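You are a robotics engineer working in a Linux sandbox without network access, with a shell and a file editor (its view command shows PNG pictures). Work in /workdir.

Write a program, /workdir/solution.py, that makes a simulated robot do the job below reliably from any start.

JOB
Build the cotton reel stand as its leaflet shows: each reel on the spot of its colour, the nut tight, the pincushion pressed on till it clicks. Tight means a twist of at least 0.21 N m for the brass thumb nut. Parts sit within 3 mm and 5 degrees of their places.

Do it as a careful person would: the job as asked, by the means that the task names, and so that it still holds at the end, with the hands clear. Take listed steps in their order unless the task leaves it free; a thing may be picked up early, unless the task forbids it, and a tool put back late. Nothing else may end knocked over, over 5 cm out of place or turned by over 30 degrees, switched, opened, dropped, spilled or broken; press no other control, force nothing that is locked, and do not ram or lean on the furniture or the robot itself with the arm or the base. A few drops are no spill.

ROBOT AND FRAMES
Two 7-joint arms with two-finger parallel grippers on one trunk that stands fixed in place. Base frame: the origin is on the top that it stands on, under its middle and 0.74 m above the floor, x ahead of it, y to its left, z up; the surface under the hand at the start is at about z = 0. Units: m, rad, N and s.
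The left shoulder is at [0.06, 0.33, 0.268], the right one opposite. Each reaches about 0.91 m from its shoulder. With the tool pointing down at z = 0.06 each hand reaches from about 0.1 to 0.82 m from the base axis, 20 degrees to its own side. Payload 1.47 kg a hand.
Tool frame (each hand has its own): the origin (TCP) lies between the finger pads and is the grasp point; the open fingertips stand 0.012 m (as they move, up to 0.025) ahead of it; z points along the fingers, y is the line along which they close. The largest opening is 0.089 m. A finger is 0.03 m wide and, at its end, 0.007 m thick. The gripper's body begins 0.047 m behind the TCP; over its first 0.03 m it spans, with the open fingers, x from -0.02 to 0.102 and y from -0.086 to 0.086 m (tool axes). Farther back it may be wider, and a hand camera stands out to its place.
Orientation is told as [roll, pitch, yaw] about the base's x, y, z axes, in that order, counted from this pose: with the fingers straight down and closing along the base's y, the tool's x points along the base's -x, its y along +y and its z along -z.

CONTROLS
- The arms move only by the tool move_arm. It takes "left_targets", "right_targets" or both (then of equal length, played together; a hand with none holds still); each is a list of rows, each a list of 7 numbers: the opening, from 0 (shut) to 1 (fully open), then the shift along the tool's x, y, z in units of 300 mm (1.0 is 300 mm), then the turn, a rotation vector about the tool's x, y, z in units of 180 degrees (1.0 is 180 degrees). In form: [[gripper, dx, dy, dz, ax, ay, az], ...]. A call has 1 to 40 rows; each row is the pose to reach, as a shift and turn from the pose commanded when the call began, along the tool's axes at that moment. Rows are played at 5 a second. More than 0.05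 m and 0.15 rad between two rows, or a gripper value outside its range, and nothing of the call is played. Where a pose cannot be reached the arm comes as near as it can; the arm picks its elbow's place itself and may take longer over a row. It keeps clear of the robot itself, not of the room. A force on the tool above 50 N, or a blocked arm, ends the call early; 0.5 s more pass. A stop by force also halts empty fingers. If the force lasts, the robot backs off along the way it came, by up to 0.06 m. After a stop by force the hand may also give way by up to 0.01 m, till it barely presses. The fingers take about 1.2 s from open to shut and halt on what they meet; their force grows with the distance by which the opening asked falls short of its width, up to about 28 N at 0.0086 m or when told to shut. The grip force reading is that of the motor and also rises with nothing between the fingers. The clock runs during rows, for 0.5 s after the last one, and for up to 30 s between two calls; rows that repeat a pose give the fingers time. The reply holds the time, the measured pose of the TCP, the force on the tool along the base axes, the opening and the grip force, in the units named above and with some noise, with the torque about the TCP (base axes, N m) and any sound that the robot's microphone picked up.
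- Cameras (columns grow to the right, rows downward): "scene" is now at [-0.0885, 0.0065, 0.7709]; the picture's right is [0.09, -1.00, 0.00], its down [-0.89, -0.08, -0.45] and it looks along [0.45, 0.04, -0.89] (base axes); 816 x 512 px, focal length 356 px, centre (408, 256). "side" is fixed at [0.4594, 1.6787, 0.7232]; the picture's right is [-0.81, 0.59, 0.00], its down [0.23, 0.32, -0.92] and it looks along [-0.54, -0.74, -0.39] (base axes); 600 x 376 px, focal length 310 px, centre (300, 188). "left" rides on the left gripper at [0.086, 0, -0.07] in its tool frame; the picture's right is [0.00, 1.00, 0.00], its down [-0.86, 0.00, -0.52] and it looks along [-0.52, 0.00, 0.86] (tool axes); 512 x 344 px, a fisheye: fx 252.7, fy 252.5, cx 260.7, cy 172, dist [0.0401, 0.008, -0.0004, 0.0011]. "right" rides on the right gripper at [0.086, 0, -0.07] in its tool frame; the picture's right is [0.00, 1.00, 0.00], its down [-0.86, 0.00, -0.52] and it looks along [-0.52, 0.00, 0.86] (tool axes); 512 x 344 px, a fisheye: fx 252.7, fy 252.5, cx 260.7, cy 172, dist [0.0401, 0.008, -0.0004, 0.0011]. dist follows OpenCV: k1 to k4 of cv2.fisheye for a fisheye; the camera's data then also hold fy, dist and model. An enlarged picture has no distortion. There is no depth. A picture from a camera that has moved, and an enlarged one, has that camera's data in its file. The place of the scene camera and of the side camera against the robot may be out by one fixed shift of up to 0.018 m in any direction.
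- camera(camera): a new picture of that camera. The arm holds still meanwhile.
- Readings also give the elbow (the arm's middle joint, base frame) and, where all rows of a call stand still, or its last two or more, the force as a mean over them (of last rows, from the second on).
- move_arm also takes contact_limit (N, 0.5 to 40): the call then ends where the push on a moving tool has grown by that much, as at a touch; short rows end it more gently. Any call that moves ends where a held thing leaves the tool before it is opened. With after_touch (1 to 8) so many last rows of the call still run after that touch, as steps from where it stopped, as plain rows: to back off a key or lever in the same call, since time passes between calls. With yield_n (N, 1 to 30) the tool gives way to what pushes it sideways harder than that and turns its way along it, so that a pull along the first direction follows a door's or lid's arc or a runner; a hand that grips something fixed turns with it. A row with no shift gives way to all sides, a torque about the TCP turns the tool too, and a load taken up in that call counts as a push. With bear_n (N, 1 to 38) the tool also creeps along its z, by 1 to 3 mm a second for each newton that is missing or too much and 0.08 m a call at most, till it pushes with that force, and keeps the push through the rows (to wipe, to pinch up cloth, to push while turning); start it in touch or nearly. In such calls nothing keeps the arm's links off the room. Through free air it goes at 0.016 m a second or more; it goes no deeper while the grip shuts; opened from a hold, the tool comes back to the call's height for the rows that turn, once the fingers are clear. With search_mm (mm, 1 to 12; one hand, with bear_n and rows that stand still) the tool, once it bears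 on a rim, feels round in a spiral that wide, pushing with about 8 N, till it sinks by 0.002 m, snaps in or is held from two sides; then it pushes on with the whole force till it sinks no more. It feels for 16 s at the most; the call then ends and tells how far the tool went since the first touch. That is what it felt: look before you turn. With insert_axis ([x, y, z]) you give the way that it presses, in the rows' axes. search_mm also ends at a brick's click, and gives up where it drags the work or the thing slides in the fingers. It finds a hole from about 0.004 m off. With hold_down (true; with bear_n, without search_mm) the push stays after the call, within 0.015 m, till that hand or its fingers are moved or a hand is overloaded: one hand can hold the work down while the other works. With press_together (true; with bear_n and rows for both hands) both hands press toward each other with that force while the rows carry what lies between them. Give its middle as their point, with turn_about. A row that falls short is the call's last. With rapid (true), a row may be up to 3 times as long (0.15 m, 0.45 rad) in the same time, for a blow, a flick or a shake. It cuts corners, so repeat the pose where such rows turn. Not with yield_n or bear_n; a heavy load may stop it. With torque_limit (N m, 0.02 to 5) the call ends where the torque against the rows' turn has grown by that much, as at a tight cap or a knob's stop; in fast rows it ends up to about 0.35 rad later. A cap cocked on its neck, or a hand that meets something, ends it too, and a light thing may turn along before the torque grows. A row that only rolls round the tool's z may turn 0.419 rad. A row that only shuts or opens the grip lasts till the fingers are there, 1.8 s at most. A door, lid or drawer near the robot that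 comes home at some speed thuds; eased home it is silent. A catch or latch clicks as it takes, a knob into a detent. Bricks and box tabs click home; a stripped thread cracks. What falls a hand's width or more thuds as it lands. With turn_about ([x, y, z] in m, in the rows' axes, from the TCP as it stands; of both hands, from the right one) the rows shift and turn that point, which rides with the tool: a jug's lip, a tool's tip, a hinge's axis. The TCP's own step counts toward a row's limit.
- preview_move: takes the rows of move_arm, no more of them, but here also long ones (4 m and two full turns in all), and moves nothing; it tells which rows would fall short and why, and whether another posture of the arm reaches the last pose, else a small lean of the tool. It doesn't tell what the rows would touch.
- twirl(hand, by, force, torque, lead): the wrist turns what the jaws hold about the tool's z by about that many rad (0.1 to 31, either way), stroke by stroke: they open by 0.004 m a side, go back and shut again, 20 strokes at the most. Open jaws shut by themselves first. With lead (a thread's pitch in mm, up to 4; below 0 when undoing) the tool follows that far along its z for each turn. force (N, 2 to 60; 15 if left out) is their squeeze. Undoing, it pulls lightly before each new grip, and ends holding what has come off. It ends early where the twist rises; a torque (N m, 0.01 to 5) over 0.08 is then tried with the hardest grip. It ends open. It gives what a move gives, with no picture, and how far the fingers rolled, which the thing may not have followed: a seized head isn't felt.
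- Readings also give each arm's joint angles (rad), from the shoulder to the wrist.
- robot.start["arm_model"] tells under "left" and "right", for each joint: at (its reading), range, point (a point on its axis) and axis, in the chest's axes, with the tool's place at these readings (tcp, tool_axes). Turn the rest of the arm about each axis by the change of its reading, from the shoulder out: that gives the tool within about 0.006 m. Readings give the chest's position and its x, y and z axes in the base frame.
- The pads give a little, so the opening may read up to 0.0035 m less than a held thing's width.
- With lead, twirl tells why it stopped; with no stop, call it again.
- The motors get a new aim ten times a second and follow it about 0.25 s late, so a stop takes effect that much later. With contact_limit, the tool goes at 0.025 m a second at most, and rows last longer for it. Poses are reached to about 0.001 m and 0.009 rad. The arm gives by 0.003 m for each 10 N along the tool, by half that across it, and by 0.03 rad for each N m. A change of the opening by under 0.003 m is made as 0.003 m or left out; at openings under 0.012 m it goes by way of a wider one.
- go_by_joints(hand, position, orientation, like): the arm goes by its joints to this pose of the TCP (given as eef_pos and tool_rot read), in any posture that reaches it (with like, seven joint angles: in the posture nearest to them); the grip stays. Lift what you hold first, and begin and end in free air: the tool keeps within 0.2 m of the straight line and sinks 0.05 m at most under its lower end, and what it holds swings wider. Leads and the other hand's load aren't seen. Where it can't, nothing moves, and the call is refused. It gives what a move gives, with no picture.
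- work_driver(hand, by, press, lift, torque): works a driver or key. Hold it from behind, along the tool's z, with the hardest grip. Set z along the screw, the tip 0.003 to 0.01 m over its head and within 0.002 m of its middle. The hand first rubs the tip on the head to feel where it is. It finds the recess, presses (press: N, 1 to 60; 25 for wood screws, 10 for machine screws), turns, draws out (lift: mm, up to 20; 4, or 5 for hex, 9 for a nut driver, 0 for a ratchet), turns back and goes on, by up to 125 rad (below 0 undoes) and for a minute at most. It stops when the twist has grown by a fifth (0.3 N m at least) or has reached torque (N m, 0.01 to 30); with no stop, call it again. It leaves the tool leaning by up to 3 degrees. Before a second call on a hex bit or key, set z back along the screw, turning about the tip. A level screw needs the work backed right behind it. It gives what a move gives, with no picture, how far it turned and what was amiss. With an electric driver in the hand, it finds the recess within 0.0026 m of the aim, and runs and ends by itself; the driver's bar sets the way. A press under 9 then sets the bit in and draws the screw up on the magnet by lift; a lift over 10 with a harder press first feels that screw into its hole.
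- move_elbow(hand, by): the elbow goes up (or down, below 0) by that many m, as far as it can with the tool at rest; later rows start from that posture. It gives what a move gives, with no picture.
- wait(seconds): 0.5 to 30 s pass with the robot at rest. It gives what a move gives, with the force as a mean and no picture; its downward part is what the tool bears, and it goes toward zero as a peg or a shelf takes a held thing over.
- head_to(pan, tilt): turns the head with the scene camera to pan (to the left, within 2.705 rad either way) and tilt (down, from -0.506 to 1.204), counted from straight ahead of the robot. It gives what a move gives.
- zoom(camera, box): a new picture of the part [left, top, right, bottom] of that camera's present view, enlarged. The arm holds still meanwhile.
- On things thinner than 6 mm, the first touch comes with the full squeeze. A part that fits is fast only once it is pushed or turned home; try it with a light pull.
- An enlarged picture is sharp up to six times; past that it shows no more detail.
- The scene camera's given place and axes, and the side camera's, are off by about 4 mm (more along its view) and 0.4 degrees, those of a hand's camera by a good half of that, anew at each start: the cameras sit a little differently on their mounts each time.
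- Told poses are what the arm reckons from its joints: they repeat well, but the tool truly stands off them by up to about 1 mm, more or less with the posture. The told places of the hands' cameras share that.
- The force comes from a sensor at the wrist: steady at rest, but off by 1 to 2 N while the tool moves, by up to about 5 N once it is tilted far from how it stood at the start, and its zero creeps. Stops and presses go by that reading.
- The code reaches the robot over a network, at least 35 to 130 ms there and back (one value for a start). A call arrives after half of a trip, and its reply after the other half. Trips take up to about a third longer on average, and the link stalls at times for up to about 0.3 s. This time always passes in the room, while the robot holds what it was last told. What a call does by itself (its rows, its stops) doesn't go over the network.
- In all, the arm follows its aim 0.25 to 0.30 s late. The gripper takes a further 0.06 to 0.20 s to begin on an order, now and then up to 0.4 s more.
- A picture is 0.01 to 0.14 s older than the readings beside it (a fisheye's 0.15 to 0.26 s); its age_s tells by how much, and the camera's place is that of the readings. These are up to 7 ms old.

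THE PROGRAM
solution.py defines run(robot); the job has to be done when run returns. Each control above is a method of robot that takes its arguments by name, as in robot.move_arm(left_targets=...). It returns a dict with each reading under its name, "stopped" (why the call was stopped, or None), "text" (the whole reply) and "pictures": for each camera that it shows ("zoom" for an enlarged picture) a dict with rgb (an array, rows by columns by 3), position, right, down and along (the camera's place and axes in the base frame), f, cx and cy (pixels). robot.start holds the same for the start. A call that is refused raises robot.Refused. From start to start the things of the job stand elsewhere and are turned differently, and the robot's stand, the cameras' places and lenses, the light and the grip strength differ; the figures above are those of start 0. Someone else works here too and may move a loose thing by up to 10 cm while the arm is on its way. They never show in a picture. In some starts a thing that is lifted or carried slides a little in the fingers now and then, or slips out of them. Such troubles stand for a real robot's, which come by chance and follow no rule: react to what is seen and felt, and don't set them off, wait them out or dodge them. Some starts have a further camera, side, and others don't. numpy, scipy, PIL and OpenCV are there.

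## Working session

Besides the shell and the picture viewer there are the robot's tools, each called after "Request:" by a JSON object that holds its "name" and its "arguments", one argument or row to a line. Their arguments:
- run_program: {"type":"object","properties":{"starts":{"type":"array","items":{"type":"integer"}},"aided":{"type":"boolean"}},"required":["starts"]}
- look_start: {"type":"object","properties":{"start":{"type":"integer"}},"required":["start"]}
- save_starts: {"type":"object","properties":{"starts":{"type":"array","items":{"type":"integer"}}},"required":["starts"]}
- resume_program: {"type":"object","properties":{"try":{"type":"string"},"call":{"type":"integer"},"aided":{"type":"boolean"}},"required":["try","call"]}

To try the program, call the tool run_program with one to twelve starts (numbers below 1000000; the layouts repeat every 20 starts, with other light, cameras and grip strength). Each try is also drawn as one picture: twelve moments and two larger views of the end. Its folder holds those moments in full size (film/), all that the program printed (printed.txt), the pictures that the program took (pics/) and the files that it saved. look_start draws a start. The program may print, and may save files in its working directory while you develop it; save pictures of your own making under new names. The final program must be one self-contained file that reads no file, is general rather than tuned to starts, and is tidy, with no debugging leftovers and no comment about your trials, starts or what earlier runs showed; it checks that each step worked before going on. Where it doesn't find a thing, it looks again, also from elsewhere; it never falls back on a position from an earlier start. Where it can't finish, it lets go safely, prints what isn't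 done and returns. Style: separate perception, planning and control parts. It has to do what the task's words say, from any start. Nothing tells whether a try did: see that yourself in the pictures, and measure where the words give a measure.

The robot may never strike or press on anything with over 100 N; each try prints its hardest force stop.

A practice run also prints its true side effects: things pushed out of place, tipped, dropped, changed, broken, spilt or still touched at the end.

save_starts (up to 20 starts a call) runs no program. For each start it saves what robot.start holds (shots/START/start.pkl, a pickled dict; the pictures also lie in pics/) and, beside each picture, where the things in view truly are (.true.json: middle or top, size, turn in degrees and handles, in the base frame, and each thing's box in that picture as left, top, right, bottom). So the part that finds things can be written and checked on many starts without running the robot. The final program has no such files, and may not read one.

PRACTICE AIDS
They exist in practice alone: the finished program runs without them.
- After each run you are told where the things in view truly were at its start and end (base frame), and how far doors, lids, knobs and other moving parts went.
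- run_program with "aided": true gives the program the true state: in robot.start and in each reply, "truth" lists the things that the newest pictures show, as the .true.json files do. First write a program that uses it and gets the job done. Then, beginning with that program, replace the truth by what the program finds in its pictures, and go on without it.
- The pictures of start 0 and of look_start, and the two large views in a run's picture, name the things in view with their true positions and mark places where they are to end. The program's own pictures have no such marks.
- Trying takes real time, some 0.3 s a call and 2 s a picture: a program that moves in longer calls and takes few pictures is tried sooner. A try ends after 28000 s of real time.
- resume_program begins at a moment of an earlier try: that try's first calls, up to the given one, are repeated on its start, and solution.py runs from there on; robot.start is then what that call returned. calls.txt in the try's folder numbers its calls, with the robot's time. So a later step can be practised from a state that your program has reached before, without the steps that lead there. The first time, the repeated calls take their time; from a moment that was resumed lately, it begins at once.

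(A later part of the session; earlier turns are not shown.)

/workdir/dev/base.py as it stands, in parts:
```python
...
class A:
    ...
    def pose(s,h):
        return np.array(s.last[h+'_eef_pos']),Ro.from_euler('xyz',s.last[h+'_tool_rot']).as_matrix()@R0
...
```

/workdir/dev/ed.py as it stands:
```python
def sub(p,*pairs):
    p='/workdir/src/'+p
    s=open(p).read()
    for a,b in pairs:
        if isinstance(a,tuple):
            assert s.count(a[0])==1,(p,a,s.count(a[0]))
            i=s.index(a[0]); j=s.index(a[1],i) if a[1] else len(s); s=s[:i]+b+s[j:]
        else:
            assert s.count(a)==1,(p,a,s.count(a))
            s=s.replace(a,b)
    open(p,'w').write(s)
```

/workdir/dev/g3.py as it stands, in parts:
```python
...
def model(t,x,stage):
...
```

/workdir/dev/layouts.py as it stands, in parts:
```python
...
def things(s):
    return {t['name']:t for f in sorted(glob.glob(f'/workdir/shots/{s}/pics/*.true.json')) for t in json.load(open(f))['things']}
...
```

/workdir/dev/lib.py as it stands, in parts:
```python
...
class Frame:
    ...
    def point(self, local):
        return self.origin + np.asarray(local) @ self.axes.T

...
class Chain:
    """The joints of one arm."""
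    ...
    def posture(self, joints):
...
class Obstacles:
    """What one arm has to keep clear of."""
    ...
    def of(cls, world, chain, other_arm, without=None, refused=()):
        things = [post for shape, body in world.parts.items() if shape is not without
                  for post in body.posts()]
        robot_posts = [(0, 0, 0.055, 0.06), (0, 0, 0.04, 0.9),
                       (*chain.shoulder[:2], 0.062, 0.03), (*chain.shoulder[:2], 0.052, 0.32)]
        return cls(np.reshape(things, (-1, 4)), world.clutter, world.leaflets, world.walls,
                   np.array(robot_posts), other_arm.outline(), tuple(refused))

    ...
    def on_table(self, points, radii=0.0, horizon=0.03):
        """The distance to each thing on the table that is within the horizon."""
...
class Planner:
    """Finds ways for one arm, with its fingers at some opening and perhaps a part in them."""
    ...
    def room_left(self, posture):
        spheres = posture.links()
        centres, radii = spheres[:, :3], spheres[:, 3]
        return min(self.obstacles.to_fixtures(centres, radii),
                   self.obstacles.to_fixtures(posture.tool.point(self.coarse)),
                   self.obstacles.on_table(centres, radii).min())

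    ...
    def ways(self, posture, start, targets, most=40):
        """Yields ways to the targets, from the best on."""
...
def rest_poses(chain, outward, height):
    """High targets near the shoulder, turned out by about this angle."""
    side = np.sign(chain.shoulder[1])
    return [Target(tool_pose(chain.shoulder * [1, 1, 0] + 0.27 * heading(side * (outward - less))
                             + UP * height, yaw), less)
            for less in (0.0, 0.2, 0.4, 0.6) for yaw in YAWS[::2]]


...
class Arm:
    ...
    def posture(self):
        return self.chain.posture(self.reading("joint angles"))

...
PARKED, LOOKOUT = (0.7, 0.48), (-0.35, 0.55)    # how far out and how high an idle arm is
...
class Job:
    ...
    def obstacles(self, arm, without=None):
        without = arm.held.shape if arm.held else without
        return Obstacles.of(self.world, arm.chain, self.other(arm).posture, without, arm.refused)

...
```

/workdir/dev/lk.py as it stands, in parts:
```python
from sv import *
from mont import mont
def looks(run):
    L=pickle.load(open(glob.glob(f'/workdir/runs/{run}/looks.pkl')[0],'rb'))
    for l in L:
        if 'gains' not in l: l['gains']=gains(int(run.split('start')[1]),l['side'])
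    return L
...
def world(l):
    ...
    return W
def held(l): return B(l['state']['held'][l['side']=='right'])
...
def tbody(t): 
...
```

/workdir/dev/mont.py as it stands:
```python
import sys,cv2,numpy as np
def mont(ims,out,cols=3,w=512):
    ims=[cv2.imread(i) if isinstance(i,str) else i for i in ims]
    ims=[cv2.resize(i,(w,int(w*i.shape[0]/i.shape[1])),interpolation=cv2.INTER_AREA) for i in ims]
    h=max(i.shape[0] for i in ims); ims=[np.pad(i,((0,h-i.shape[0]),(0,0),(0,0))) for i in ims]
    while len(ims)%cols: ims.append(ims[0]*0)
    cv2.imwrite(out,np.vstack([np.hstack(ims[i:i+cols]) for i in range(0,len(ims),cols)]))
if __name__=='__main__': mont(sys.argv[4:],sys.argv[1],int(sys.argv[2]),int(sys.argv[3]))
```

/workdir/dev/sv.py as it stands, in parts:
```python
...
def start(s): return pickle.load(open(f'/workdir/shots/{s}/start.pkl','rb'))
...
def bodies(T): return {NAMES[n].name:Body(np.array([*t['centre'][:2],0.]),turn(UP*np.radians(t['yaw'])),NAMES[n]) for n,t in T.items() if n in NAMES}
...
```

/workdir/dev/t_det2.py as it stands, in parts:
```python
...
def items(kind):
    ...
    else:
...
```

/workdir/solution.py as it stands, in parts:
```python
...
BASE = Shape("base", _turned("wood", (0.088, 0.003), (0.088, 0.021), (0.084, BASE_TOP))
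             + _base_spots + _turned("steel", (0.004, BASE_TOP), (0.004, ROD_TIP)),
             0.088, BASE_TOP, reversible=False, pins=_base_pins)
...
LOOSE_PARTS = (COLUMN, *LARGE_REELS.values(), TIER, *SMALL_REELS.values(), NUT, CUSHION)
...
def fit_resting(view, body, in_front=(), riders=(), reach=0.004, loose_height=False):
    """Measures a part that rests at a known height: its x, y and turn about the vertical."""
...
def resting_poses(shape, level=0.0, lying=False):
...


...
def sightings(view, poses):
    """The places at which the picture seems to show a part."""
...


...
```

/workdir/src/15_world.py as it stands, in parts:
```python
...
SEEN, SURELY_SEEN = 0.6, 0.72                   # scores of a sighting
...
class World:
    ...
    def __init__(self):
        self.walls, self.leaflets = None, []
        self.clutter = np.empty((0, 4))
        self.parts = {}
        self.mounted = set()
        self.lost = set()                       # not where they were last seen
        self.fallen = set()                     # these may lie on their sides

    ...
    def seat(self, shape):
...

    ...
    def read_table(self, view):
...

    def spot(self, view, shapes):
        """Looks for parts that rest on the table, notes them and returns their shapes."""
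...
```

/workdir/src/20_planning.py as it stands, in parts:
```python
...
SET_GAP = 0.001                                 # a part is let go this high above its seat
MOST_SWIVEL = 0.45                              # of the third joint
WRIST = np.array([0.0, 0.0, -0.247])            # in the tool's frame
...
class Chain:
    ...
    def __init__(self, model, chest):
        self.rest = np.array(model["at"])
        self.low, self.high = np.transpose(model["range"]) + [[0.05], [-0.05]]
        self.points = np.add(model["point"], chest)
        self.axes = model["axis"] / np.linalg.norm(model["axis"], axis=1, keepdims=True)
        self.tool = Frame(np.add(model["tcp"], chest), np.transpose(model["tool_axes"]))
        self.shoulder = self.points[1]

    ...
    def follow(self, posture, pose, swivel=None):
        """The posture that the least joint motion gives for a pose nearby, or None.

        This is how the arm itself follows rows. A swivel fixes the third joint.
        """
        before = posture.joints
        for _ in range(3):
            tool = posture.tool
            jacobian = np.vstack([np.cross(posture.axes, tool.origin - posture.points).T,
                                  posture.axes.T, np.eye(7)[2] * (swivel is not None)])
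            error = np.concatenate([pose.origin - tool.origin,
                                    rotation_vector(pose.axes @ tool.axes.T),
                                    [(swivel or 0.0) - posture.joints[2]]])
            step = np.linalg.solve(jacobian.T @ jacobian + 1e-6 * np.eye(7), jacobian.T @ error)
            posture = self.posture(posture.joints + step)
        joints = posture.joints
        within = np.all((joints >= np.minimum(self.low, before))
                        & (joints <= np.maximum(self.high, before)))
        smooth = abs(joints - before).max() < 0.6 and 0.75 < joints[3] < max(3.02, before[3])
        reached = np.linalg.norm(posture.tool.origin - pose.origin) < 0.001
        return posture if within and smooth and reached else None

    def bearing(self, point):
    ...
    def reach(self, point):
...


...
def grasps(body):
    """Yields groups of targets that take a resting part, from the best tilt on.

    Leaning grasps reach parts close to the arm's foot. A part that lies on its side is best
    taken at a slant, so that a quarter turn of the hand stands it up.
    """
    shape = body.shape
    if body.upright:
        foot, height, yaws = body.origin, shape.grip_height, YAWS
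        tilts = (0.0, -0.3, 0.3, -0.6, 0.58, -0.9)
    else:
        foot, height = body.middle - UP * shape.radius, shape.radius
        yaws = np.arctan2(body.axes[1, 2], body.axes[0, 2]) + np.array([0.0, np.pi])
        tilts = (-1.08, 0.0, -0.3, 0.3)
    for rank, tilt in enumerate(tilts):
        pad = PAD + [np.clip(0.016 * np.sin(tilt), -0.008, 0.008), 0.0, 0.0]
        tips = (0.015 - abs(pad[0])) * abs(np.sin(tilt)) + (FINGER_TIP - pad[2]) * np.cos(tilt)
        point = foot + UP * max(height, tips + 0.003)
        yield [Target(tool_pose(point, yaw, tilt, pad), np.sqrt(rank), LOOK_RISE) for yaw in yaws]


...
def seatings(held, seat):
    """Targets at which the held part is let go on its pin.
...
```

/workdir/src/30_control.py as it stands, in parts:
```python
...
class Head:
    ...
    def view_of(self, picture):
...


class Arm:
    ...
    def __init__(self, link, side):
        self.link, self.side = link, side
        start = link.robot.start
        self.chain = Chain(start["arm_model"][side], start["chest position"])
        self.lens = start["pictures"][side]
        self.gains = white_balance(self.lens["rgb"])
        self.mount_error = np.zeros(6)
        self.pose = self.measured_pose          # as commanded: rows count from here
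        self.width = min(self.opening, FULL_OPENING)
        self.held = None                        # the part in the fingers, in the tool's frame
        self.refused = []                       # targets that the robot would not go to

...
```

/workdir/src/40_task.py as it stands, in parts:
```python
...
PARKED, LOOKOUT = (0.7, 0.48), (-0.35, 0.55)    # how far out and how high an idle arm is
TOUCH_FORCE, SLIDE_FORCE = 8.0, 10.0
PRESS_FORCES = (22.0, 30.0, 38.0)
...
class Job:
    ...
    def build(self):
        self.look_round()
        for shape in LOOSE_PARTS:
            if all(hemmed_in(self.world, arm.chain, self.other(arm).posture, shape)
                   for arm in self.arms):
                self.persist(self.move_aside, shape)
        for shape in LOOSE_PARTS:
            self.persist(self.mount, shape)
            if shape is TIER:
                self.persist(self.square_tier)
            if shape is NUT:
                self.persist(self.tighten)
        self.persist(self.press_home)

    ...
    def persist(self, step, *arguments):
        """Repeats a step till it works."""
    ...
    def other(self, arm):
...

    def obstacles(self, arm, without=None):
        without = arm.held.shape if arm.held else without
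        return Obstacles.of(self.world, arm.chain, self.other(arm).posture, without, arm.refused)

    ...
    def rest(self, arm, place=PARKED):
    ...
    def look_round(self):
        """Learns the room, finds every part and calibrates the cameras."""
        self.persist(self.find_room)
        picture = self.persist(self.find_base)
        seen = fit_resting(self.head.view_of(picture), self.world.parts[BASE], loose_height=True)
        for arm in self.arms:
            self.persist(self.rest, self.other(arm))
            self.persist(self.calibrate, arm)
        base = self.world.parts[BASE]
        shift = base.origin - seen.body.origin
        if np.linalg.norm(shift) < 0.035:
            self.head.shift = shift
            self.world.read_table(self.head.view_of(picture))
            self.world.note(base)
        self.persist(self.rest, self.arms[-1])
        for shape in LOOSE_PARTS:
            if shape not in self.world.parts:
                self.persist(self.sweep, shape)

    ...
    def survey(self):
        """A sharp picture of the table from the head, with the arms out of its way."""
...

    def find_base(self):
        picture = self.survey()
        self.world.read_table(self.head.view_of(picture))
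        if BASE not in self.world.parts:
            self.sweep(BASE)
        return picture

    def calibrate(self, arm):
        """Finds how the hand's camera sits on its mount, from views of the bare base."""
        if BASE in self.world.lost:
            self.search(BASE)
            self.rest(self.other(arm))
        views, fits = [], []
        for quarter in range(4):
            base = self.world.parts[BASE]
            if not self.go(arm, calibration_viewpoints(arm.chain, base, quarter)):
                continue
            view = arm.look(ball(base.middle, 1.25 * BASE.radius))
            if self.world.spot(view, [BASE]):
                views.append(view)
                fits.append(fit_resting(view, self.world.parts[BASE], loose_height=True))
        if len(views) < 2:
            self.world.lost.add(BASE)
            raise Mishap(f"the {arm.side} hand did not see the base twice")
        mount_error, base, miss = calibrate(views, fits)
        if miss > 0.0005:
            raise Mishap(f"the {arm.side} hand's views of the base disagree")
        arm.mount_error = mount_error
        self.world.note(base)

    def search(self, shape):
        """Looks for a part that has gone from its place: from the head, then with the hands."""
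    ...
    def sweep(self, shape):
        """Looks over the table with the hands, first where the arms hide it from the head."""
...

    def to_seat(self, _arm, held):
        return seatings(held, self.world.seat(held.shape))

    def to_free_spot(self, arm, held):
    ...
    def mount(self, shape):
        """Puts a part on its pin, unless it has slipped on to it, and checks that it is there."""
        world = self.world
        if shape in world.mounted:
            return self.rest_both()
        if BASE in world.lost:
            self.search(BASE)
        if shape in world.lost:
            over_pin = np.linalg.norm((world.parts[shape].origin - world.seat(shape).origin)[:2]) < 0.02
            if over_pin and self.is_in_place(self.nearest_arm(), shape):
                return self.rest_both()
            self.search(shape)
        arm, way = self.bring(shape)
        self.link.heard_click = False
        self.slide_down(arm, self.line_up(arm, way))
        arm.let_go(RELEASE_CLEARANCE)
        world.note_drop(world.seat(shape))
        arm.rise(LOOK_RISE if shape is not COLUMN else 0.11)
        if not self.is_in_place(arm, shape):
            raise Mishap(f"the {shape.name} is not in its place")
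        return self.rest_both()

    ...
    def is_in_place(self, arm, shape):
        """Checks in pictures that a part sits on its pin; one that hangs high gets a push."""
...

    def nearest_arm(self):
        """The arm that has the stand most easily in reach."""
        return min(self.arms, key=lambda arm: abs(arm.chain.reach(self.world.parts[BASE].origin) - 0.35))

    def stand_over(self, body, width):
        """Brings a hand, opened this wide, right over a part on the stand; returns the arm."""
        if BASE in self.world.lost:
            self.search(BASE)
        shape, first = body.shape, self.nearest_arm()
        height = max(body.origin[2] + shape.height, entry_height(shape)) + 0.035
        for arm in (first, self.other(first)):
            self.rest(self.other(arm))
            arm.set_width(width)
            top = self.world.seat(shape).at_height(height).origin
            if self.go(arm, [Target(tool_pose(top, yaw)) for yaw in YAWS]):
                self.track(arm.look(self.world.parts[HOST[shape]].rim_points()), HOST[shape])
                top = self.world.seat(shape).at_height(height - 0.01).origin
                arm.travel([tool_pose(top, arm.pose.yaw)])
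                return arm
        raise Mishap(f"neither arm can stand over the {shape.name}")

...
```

```bash
cd /workdir; head -40 runs/019_start10/trace.txt | cut -c1-220; echo; cat runs/019_start11/trace.txt | cut -c1-220
```

```text
[ 25   54.2] !! MISHAP the left hand did not see the base twice
[ 31   66.3] == search base
[ 55  113.6] !! MISHAP the left hand did not see the base twice
[ 56  115.5] !! MISHAP the left arm has no way to its rest
[ 56  115.5] == search base
[ 83  178.4] !! MISHAP the left hand did not see the base twice
[ 87  189.6] == search base
[111  242.7] !! MISHAP the left hand did not see the base twice
[115  253.9] == search base
[139  299.4] !! MISHAP the left hand did not see the base twice
[143  310.6] == search base
[167  364.1] !! MISHAP the left hand did not see the base twice
[168  366.1] !! MISHAP the left arm has no way to its rest
[168  366.1] == search base
[195  427.5] !! MISHAP the left hand did not see the base twice
[196  429.5] !! MISHAP the left arm has no way to its rest
[196  429.5] !! MISHAP the left arm has no way to its rest
[196  429.5] end cpu 174

[ 33   62.7] calib 4 [1.7, -0.3, -0.9, -0.8, -3.2, -0.0] base [ 0.3778 -0.1062  0.    ] 178.8 miss 0.1
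[ 54   92.5] calib 4 [-0.3, 1.4, 1.5, -1.3, -3.4, -0.2] base [ 0.3784 -0.1057  0.    ] 178.7 miss 0.2
[ 57  118.1] == sweep thumb nut
[ 63  129.7] shift [-3.1, 4.2, -8.0] walls (0.7580000000000002, -0.7660000000000002)
[ 63  129.7] == mount column
[ 69  145.6] grasp left tilt -0.0 yaw -120 [0.4799 0.2309 0.    ]
[ 73  152.2]     measure column sup 0.95 n 102 d [-0.1, 0.3, -0.0] rot [0.0, 0.0, 0.0]
[ 75  153.9]     measure column sup 0.95 n 88 d [1.2, -0.5, -0.0] rot [0.0, 0.0, 0.0]
[ 82  163.2]     line_up column sup 0.91 n 88 d [-0.8, -0.0, 11.8] rot [-0.5, 0.3, 0.0]
[ 82  163.2]     track base sup 1.0 n 255 d [-0.9, -0.8, 0.0] rot [0.0, 0.0, 0.1]
[ 89  178.4]     confirm column sup 0.56 n 104 d [-0.2, -0.6, 0.4] rot [0.0, 0.0, 0.0]
[ 89  178.4]     judge 0.68
[ 92  186.8] == mount red reel
[ 98  194.9] grasp left tilt -0.0 yaw 90 [ 0.3883  0.2486 -0.    ]
[102  201.8]     measure red reel sup 0.0 n 254 d [0.0, 0.0, -0.0] rot [0.0, 0.0, 0.0]
[102  201.8] !! MISHAP the red reel is not between the fingers
[106  208.8] == mount red reel
[112  216.5] grasp left tilt -0.0 yaw 90 [ 0.388  0.248 -0.   ]
[113  216.5] !! MISHAP things round the red reel have moved
[117  226.0] == mount red reel
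[123  233.8] grasp left tilt -0.0 yaw 90 [ 0.4436  0.2313 -0.    ]
[127  240.9]     measure red reel sup 0.92 n 256 d [0.5, -0.2, 0.0] rot [0.0, 0.0, 0.0]
[129  242.5]     measure red reel sup 0.75 n 233 d [0.5, 0.3, 0.0] rot [0.0, 0.0, 0.0]
[136  251.4]     line_up red reel sup 0.73 n 240 d [-0.9, 0.0, 0.3] rot [0.3, 0.6, 0.0]
[136  251.4]     track base sup 0.84 n 321 d [0.0, 0.1, 0.0] rot [0.0, 0.0, 0.0]
[140  258.0] Traceback (most recent call last):
  File "solution.py", line 2171, in run
    _run(robot)
    ~~~~^^^^^^^
  File "solution.py", line 2100, in run
    job.build()
    ~~~~~~~~~^^
  File "solution.py", line 1666, in build
    self.persist(self.mount, shape)
    ~~~~~~~~~~~~^^^^^^^^^^^^^^^^^^^
  File "solution.py", line 1684, in persist
    return step(*arguments)
  File "solution.py", line 2119, in f
    r = orig(*a, **k)
  File "solution.py", line 1938, in mount
    if not self.is_in_place(arm, shape):
           ~~~~~~~~~~~~~~~~^^^^^^^^^^^^
  File "solution.py", line 1994, in is_in_place
    body = self.inspect(arm, shape, height)
  File "solution.py", line 1983, in inspect
    for third in range(-overhead, 3):
                       ^^^^^^^^^
TypeError: The numpy boolean negative, the `-` operator, is not supported, use the `~` operator or the logical_not function instead.

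[140  258.0] end cpu 80
```

View /workdir/runs/019_start10/film.png

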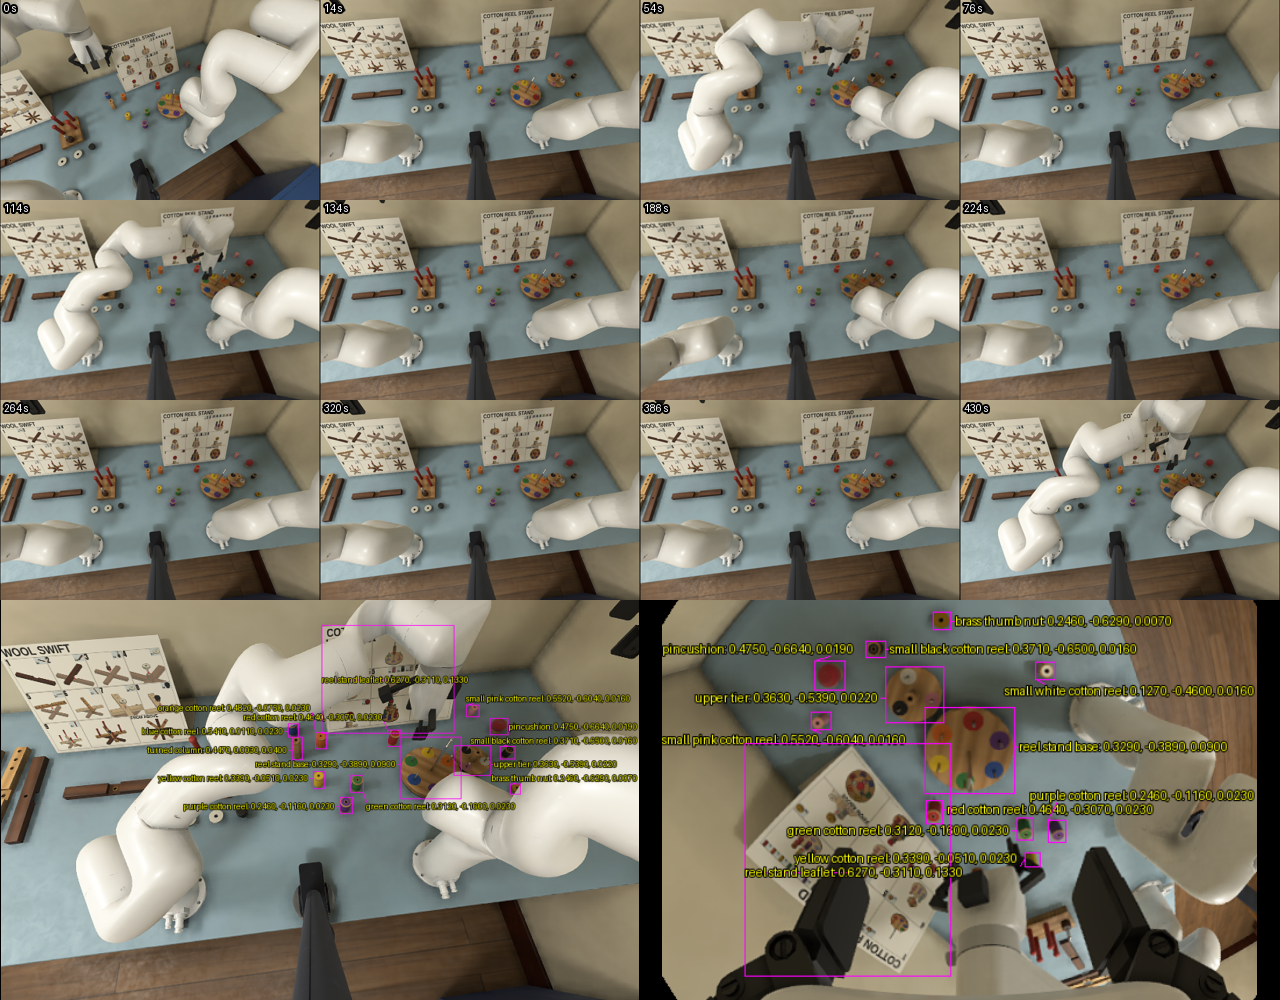

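```bash
cd /workdir/dev && cat > t_rest.py <<'EOF'
from lk import *
L=looks('019_start10')
st=start(10)
ch={k:Chain(st['arm_model'][k],st['chest position']) for k in ('left','right')}
for l in L:
    W=world(l); po=dict(zip(('left','right'),[c.posture(j) for c,j in zip(ch.values(),l['state']['joints'])]))
    P=Planner(ch['left'],Obstacles.of(W,ch['left'],po['right']),l['opening'])
    p=po['left']
    w=next(P.ways(p,p.tool,rest_poses(ch['left'],*PARKED)),None)
    print(l['n'],p.tool.origin,round(p.tool.yaw,2),p.joints,'way',bool(w),'room',round(P.room_left(p),3),'table',P.obstacles.on_table(p.tool.point(P.coarse)).min().round(3), W.leaflets)
EOF
python3 t_rest.py
```

```text
25 [ 0.38   -0.2482  0.141 ] -2.3 [ 1.042  0.756  0.035  1.201 -0.023  1.189  1.922] way True room 0.03 table 0.03 [array([0.565, 0.554, 0.   ]), array([ 0.545, -0.316,  0.   ])]
55 [ 0.3603 -0.2938  0.1415] -1.68 [ 0.984  0.946  0.291  0.897 -0.243  1.33   2.679] way True room 0.03 table 0.03 [array([0.565, 0.554, 0.   ]), array([ 0.545, -0.316,  0.   ])]
83 [ 0.3592 -0.2941  0.1413] -1.68 [ 1.025  0.934  0.206  0.906 -0.173  1.318  2.651] way True room 0.03 table 0.03 [array([0.565, 0.554, 0.   ]), array([ 0.545, -0.316,  0.   ])]
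111 [ 0.3601 -0.2936  0.1416] -1.68 [ 0.976  0.941  0.305  0.909 -0.255  1.323  2.681] way True room 0.03 table 0.03 [array([0.565, 0.554, 0.   ]), array([ 0.545, -0.316,  0.   ])]
139 [ 0.3594 -0.294   0.1417] -1.68 [ 0.984  0.937  0.288  0.913 -0.239  1.318  2.681] way True room 0.03 table 0.03 [array([0.565, 0.554, 0.   ]), array([ 0.545, -0.316,  0.   ])]
167 [ 0.3599 -0.2933  0.1409] -1.68 [ 0.974  0.948  0.312  0.899 -0.26   1.332  2.686] way True room 0.03 table 0.03 [array([0.565, 0.554, 0.   ]), array([ 0.545, -0.316,  0.   ])]
195 [ 0.3603 -0.2937  0.1419] -1.69 [ 1.025  0.935  0.202  0.902 -0.168  1.321  2.644] way True room 0.03 table 0.03 [array([0.565, 0.554, 0.   ]), array([ 0.545, -0.316,  0.   ])]
```

```bash
cd /workdir/dev && cat > e8.py <<'EOF'
from ed import sub
sub('20_planning.py',
('''        smooth = abs(joints - before).max() < 0.6 and 0.75 < joints[3] < max(3.02, before[3])
        reached = np.linalg.norm(posture.tool.origin - pose.origin) < 0.001
        return posture if within and smooth and reached else None
''','''        smooth = abs(joints - before).max() < 0.6
        reached = np.linalg.norm(posture.tool.origin - pose.origin) < 0.001
        return posture if within and smooth and reached else None
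'''),
('''        self.low, self.high = np.transpose(model["range"]) + [[0.05], [-0.05]]
''','''        self.low, self.high = np.transpose(model["range"]) + [[0.05], [-0.05]]
        self.low[3], self.high[3] = ELBOW_RANGE
'''),
('''MOST_SWIVEL = 0.45 ''','''ELBOW_RANGE = (0.75, 3.02)                      # neither stretched out nor folded up
MOST_SWIVEL = 0.45 '''),
('''        within = np.all((joints >= np.minimum(self.low, before))
                        & (joints <= np.maximum(self.high, before)))
''','''        within = np.all((joints >= np.minimum(self.low, before - 0.01))
                        & (joints <= np.maximum(self.high, before + 0.01)))
'''),
)
sub('15_world.py',
('''        self.parts = {}
        self.spot(view, [BASE, *LOOSE_PARTS])
''','''        self.parts = {shape: body for shape, body in self.parts.items() if shape is BASE}
        self.spot(view, [BASE, *LOOSE_PARTS])
'''))
sub('30_control.py',
('''        self.mount_error = np.zeros(6)
''','''        self.mount_error = np.zeros(6)
        self.calibrated = False                 # only then does it aim well enough for a pin
'''))
sub('40_task.py',
(('''        picture = self.persist(self.find_base)''','''        for shape in LOOSE_PARTS:
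            if shape not in self.world.parts'''),
'''        self.persist(self.find_base)
        for arm in self.arms:
            self.persist(self.calibrate, arm)
        self.persist(self.align_head)
        self.persist(self.rest_both)
'''),
(('''    def find_base(self):''','''        views, fits = [], []'''),
'''    def find_base(self):
        self.world.read_table(self.head.view_of(self.survey()))
        if BASE not in self.world.parts:
            self.sweep(BASE)

    def align_head(self):
        """Corrects the told place of the head's camera by the base, and reads the table anew."""
        picture, base = self.survey(), self.world.parts[BASE]
        view = self.head.view_of(picture)
        for seen, score in sightings(view, resting_poses(BASE)):
            shift = base.origin - fit_resting(view, seen, loose_height=True).body.origin
            if score > SEEN and np.linalg.norm(shift) < 0.03:
                self.head.shift = shift
        self.world.read_table(self.head.view_of(picture))

    def calibrate(self, arm):
        """Finds how the hand's camera sits on its mount, from views of the bare base.

        An arm that is too far from the base for that only hands parts over.
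        """
        if BASE in self.world.lost:
            self.search(BASE)
        far = arm.chain.reach(self.world.parts[BASE].origin) > BUILDING_REACH
        if far and arm is not self.arms_by_ease()[0]:
            return
        self.rest(self.other(arm))
'''),
('''        arm.mount_error = mount_error
''','''        arm.mount_error, arm.calibrated = mount_error, True
'''),
('''    def to_seat(self, _arm, held):
        return seatings(held, self.world.seat(held.shape))
''','''    def to_seat(self, arm, held):
        return seatings(held, self.world.seat(held.shape)) if arm.calibrated else []
'''),
('''            over_pin = np.linalg.norm((world.parts[shape].origin - world.seat(shape).origin)[:2]) < 0.02
            if over_pin and self.is_in_place(self.nearest_arm(), shape):
''','''            aside = np.linalg.norm((world.parts[shape].origin - world.seat(shape).origin)[:2])
            if aside < 0.02 and self.is_in_place(self.builders()[0], shape):
'''),
('''        for third in range(-overhead, 3):
''','''        for third in range(-1 if overhead else 0, 3):
'''),
(('''    def nearest_arm(self):''','''    def stand_over('''),''),
('''    def obstacles(self, arm, without=None):''','''    def arms_by_ease(self):
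        """The arms, from the one that has the stand most easily in reach."""
        base = self.world.parts[BASE].origin
        return sorted(self.arms, key=lambda arm: abs(arm.chain.reach(base) - EASY_REACH))

    def builders(self):
        return [arm for arm in self.arms_by_ease() if arm.calibrated]

    def obstacles(self, arm, without=None):'''),
('''        shape, first = body.shape, self.nearest_arm()
''','''        shape = body.shape
'''),
('''        for arm in (first, self.other(first)):
''','''        for arm in self.builders():
'''),
('''TOUCH_FORCE, SLIDE_FORCE''','''EASY_REACH, BUILDING_REACH = 0.35, 0.58         # from the shoulder to the stand
TOUCH_FORCE, SLIDE_FORCE'''),
)
EOF
python3 e8.py && cd .. && ./build.sh dev/log.py && python3 -m pyflakes solution.py 2>&1 | head; cd dev; python3 - <<'EOF'
from sv import *
print(start(0)['arm_model']['left']['range'])
for s in range(20):
    b=bodies(things(s))['base'].origin
    print(s,b[:2],[round(np.linalg.norm(b[:2]-[.06,y]),2) for y in (.33,-.33)],end='; ')
EOF
```

```text
2191 solution.py
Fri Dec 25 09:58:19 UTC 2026
python3.13: No module named pyflakes
[[-3.05433, 3.05433], [-2.02458, 2.05949], [-3.05433, 3.05433], [-0.05236, 3.15905], [-3.05433, 3.05433], [-1.65806, 3.10669], [-3.05433, 3.05433]]
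0 [0.328 0.01 ] [np.float64(0.42), np.float64(0.43)]; 1 [ 0.357 -0.184] [np.float64(0.59), np.float64(0.33)]; 2 [0.353 0.038] [np.float64(0.41), np.float64(0.47)]; 3 [0.375 0.004] [np.float64(0.45), np.float64(0.46)]; 4 [ 0.418 -0.125] [np.float64(0.58), np.float64(0.41)]; 5 [0.276 0.058] [np.float64(0.35), np.float64(0.44)]; 6 [0.193 0.007] [np.float64(0.35), np.float64(0.36)]; 7 [0.356 0.057] [np.float64(0.4), np.float64(0.49)]; 8 [ 0.337 -0.02 ] [np.float64(0.45), np.float64(0.42)]; 9 [0.378 0.06 ] [np.float64(0.42), np.float64(0.5)]; 10 [ 0.288 -0.318] [np.float64(0.69), np.float64(0.23)]; 11 [ 0.378 -0.107] [np.float64(0.54), np.float64(0.39)]; 12 [0.224 0.025] [np.float64(0.35), np.float64(0.39)]; 13 [ 0.379 -0.034] [np.float64(0.48), np.float64(0.44)]; 14 [ 0.248 -0.099] [np.float64(0.47), np.float64(0.3)]; 15 [0.411 0.018] [np.float64(0.47), np.float64(0.49)]; 16 [ 0.414 -0.036] [np.float64(0.51), np.float64(0.46)]; 17 [0.409 0.051] [np.float64(0.45), np.float64(0.52)]; 18 [0.352 0.097] [np.float64(0.37), np.float64(0.52)]; 19 [0.355 0.011] [np.float64(0.43), np.float64(0.45)]; 
```

Request:
{"name": "run_program", "arguments": {
  "starts": [0,3,8,10,11],
  "aided": true
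}}

```text
start 0: the program ran to its end; ended at 571 s after 337 calls; force stops 0; side effects: none; picture: runs/020_start0/film.png
truly, at the start (base frame, m): reel stand base middle [0.328, 0.01, 0.09], turned -90.0 degrees; red cotton reel middle [0.538, 0.308, 0.023], turned 118.0 degrees; orange cotton reel middle [0.239, 0.161, 0.023], turned 82.0 degrees; yellow cotton reel middle [0.178, 0.149, 0.023], turned -92.0 degrees; green cotton reel middle [0.433, 0.262, 0.023], turned -12.0 degrees; blue cotton reel middle [0.399, 0.34, 0.023], turned 106.0 degrees; purple cotton reel middle [0.205, 0.218, 0.023], turned 113.0 degrees; small white cotton reel middle [0.252, -0.148, 0.016], turned 126.0 degrees; small black cotton reel middle [0.317, 0.144, 0.016], turned -45.0 degrees; small pink cotton reel middle [0.308, -0.111, 0.016], turned 3.0 degrees; turned column middle [0.513, 0.236, 0.04], turned 107.0 degrees; upper tier middle [0.135, -0.057, 0.022], turned -126.0 degrees; brass thumb nut middle [0.287, -0.266, 0.007], turned 40.0 degrees; pincushion middle [0.372, -0.303, 0.019], turned 131.0 degrees; reel stand leaflet middle [0.531, -0.035, 0.133], turned -90.0 degrees; red peg middle [0.408, 0.53, 0.065], turned 90.0 degrees
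truly, at the end (base frame, m): reel stand base middle [0.328, 0.01, 0.09], turned -90.0 degrees; red cotton reel middle [0.328, -0.054, 0.049], turned -53.0 degrees; orange cotton reel middle [0.383, -0.023, 0.049], turned -67.0 degrees; yellow cotton reel middle [0.384, 0.042, 0.049], turned 98.0 degrees; green cotton reel middle [0.328, 0.074, 0.049], turned 9.0 degrees; blue cotton reel middle [0.361, 0.151, 0.015], turned 163.0 degrees; purple cotton reel middle [0.205, 0.218, 0.023], turned 113.0 degrees; small white cotton reel middle [0.252, -0.148, 0.016], turned 126.0 degrees; small black cotton reel middle [0.317, 0.144, 0.016], turned -45.0 degrees; small pink cotton reel middle [0.308, -0.111, 0.016], turned 3.0 degrees; turned column middle [0.328, 0.011, 0.066], turned 111.0 degrees; upper tier middle [0.135, -0.057, 0.022], turned -126.0 degrees; brass thumb nut middle [0.287, -0.266, 0.007], turned 40.0 degrees; pincushion middle [0.372, -0.303, 0.019], turned 131.0 degrees; red peg middle [0.351, 0.53, 0.065], turned 90.0 degrees; red peg middle [0.351, 0.59, 0.065], turned 90.0 degrees
Trying again: the left arm was stopped: stopped in row 10 (left hand): the held thing left the tool; the commanded pose is now the measured one.
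Trying again: neither arm can take the blue reel.
Trying again: neither arm can take the blue reel.
Trying again: neither arm can take the blue reel.
Trying again: neither arm can take the blue reel.
Trying again: neither arm can take the blue reel.
Trying again: neither arm can take the blue reel.
Stopped because 7 attempts at one step failed. Not done: the blue reel is not in its place; the purple reel is not in its place; the upper tier is not in its place; the small white reel is not in its place; the small black reel is not in its place; the small pink reel is not in its place; the thumb nut is not in its place; the pincushion is not in its place; the nut is not tight; the pincushion is not pressed on.

start 3: the program ran to its end; ended at 852 s after 451 calls; force stops 0; side effects: none; picture: runs/020_start3/film.png
truly, at the start (base frame, m): reel stand base middle [0.375, 0.004, 0.09], turned -89.0 degrees; red cotton reel middle [0.349, 0.241, 0.023], turned -77.0 degrees; orange cotton reel middle [0.345, 0.13, 0.023], turned 90.0 degrees; yellow cotton reel middle [0.132, 0.16, 0.023], turned -129.0 degrees; green cotton reel middle [0.469, 0.305, 0.023], turned -38.0 degrees; blue cotton reel middle [0.511, 0.226, 0.023], turned 155.0 degrees; purple cotton reel middle [0.244, 0.244, 0.023], turned 26.0 degrees; small white cotton reel middle [0.27, -0.332, 0.016], turned 33.0 degrees; small black cotton reel middle [0.498, 0.043, 0.016], turned 72.0 degrees; small pink cotton reel middle [0.199, -0.04, 0.016], turned -37.0 degrees; turned column middle [0.122, 0.233, 0.04], turned -131.0 degrees; upper tier middle [0.3, -0.173, 0.022], turned -101.0 degrees; brass thumb nut middle [0.24, -0.433, 0.007], turned -163.0 degrees; pincushion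 middle [0.438, -0.383, 0.019], turned -54.0 degrees; reel stand leaflet middle [0.63, -0.069, 0.133], turned -90.0 degrees; red peg middle [0.458, 0.48, 0.065], turned 90.0 degrees
truly, at the end (base frame, m): reel stand base middle [0.375, 0.004, 0.09], turned -89.0 degrees; red cotton reel middle [0.376, -0.06, 0.049], turned 77.0 degrees; orange cotton reel middle [0.43, -0.028, 0.049], turned 180.0 degrees; yellow cotton reel middle [0.431, 0.037, 0.049], turned 37.0 degrees; green cotton reel middle [0.375, 0.068, 0.049], turned -6.0 degrees; blue cotton reel middle [0.319, 0.035, 0.049], turned -129.0 degrees; purple cotton reel middle [0.32, -0.03, 0.049], turned -16.0 degrees; small white cotton reel middle [0.394, -0.03, 0.13], turned 34.0 degrees; small black cotton reel middle [0.393, 0.035, 0.13], turned 83.0 degrees; small pink cotton reel middle [0.338, 0.003, 0.13], turned -100.0 degrees; turned column middle [0.375, 0.004, 0.066], turned -154.0 degrees; upper tier middle [0.375, 0.003, 0.128], turned -90.0 degrees; brass thumb nut middle [0.375, 0.004, 0.157], turned -167.0 degrees; pincushion middle [0.375, 0.004, 0.188], turned -54.0 degrees; red peg middle [0.401, 0.48, 0.065], turned 90.0 degrees; red peg middle [0.401, 0.54, 0.065], turned 90.0 degrees
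The stand is built.

start 8: the program ran to its end; ended at 905 s after 470 calls; force stops 0; side effects: none; picture: runs/020_start8/film.png
truly, at the start (base frame, m): reel stand base middle [0.337, -0.02, 0.09], turned -179.0 degrees; red cotton reel middle [0.403, 0.383, 0.023], turned -39.0 degrees; orange cotton reel middle [0.29, 0.15, 0.023], turned 62.0 degrees; yellow cotton reel middle [0.281, 0.352, 0.023], turned -84.0 degrees; green cotton reel middle [0.415, 0.112, 0.023], turned -40.0 degrees; blue cotton reel middle [0.194, -0.204, 0.023], turned 117.0 degrees; purple cotton reel middle [0.476, 0.085, 0.023], turned 12.0 degrees; small white cotton reel middle [0.258, -0.148, 0.016], turned -171.0 degrees; small black cotton reel middle [0.404, -0.317, 0.016], turned 61.0 degrees; small pink cotton reel middle [0.202, 0.071, 0.016], turned 138.0 degrees; turned column middle [0.483, 0.239, 0.04], turned -70.0 degrees; upper tier middle [0.422, -0.195, 0.022], turned 9.0 degrees; brass thumb nut middle [0.411, -0.374, 0.007], turned 75.0 degrees; pincushion middle [0.125, -0.122, 0.019], turned -167.0 degrees; reel stand leaflet middle [0.627, -0.04, 0.133], turned -90.0 degrees; red peg middle [0.401, 0.48, 0.065], turned 90.0 degrees
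truly, at the end (base frame, m): reel stand base middle [0.337, -0.021, 0.09], turned -179.0 degrees; red cotton reel middle [0.273, -0.023, 0.049], turned 82.0 degrees; orange cotton reel middle [0.306, -0.078, 0.049], turned 119.0 degrees; yellow cotton reel middle [0.37, -0.076, 0.049], turned -26.0 degrees; green cotton reel middle [0.401, -0.02, 0.049], turned -128.0 degrees; blue cotton reel middle [0.367, 0.035, 0.049], turned -143.0 degrees; purple cotton reel middle [0.304, 0.033, 0.049], turned 15.0 degrees; small white cotton reel middle [0.304, -0.04, 0.13], turned 114.0 degrees; small black cotton reel middle [0.368, -0.039, 0.13], turned 132.0 degrees; small pink cotton reel middle [0.336, 0.017, 0.13], turned 139.0 degrees; turned column middle [0.337, -0.021, 0.066], turned -63.0 degrees; upper tier middle [0.337, -0.021, 0.128], turned -180.0 degrees; brass thumb nut middle [0.337, -0.021, 0.157], turned 42.0 degrees; pincushion middle [0.337, -0.021, 0.188], turned -167.0 degrees; red peg middle [0.401, 0.48, 0.065], turned 90.0 degrees; red peg middle [0.401, 0.54, 0.065], turned 90.0 degrees
The stand is built.

start 10: the program ran to its end; ended at 779 s after 404 calls; force stops 0; side effects: none; picture: runs/020_start10/film.png
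truly, at the start (base frame, m): reel stand base middle [0.288, -0.318, 0.09], turned -128.0 degrees; red cotton reel middle [0.464, -0.307, 0.023], turned -142.0 degrees; orange cotton reel middle [0.482, -0.075, 0.023], turned 123.0 degrees; yellow cotton reel middle [0.339, -0.051, 0.023], turned 108.0 degrees; green cotton reel middle [0.312, -0.16, 0.023], turned 91.0 degrees; blue cotton reel middle [0.541, 0.011, 0.023], turned 162.0 degrees; purple cotton reel middle [0.246, -0.116, 0.023], turned -144.0 degrees; small white cotton reel middle [0.127, -0.46, 0.016], turned 66.0 degrees; small black cotton reel middle [0.371, -0.65, 0.016], turned -148.0 degrees; small pink cotton reel middle [0.552, -0.604, 0.016], turned 170.0 degrees; turned column middle [0.447, 0.003, 0.04], turned 44.0 degrees; upper tier middle [0.363, -0.539, 0.022], turned -138.0 degrees; brass thumb nut middle [0.246, -0.629, 0.007], turned 34.0 degrees; pincushion middle [0.475, -0.664, 0.019], turned -74.0 degrees; red peg middle [0.458, 0.23, 0.065], turned 90.0 degrees; red peg middle [0.401, 0.23, 0.065], turned 90.0 degrees
truly, at the end (base frame, m): reel stand base middle [0.288, -0.318, 0.09], turned -128.0 degrees; red cotton reel middle [0.248, -0.369, 0.049], turned 67.0 degrees; orange cotton reel middle [0.312, -0.377, 0.049], turned 139.0 degrees; yellow cotton reel middle [0.351, -0.326, 0.049], turned 52.0 degrees; green cotton reel middle [0.327, -0.266, 0.049], turned -31.0 degrees; blue cotton reel middle [0.263, -0.259, 0.049], turned 142.0 degrees; purple cotton reel middle [0.224, -0.309, 0.049], turned -173.0 degrees; small white cotton reel middle [0.282, -0.355, 0.13], turned -38.0 degrees; small black cotton reel middle [0.321, -0.304, 0.13], turned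 -172.0 degrees; small pink cotton reel middle [0.257, -0.295, 0.13], turned -147.0 degrees; turned column middle [0.288, -0.318, 0.066], turned 44.0 degrees; upper tier middle [0.288, -0.318, 0.128], turned -128.0 degrees; brass thumb nut middle [0.288, -0.318, 0.157], turned 8.0 degrees; pincushion middle [0.288, -0.318, 0.188], turned -74.0 degrees
The stand is built.

start 11: the program ran to its end; ended at 905 s after 479 calls; force stops 0; side effects: none; picture: runs/020_start11/film.png
truly, at the start (base frame, m): reel stand base middle [0.378, -0.107, 0.09], turned 179.0 degrees; red cotton reel middle [0.389, 0.248, 0.023], turned 83.0 degrees; orange cotton reel middle [0.184, 0.093, 0.023], turned -168.0 degrees; yellow cotton reel middle [0.233, -0.016, 0.023], turned -142.0 degrees; green cotton reel middle [0.107, 0.065, 0.023], turned 148.0 degrees; blue cotton reel middle [0.457, 0.15, 0.023], turned -15.0 degrees; purple cotton reel middle [0.348, 0.125, 0.023], turned 50.0 degrees; small white cotton reel middle [0.213, -0.16, 0.016], turned -60.0 degrees; small black cotton reel middle [0.275, -0.231, 0.016], turned -15.0 degrees; small pink cotton reel middle [0.12, -0.219, 0.016], turned -175.0 degrees; turned column middle [0.48, 0.229, 0.04], turned 166.0 degrees; upper tier middle [0.399, -0.334, 0.022], turned -108.0 degrees; brass thumb nut middle [0.148, -0.473, 0.007], turned -65.0 degrees; pincushion middle [0.25, -0.441, 0.019], turned -68.0 degrees; reel stand leaflet middle [0.613, -0.163, 0.133], turned -92.0 degrees; red peg middle [0.458, 0.38, 0.065], turned 90.0 degrees
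truly, at the end (base frame, m): reel stand base middle [0.404, -0.051, 0.09], turned 180.0 degrees; red cotton reel middle [0.34, -0.05, 0.049], turned 128.0 degrees; orange cotton reel middle [0.372, -0.105, 0.049], turned -77.0 degrees; yellow cotton reel middle [0.435, -0.105, 0.049], turned -84.0 degrees; green cotton reel middle [0.468, -0.052, 0.049], turned 16.0 degrees; blue cotton reel middle [0.436, 0.005, 0.049], turned -19.0 degrees; purple cotton reel middle [0.372, 0.006, 0.049], turned 50.0 degrees; small white cotton reel middle [0.371, -0.069, 0.13], turned 48.0 degrees; small black cotton reel middle [0.435, -0.069, 0.13], turned -75.0 degrees; small pink cotton reel middle [0.404, -0.013, 0.13], turned 166.0 degrees; turned column middle [0.404, -0.051, 0.066], turned 166.0 degrees; upper tier middle [0.404, -0.051, 0.128], turned 179.0 degrees; brass thumb nut middle [0.404, -0.051, 0.157], turned 28.0 degrees; pincushion middle [0.404, -0.051, 0.188], turned -66.0 degrees; red peg middle [0.401, 0.44, 0.065], turned 90.0 degrees
The stand is built.
```

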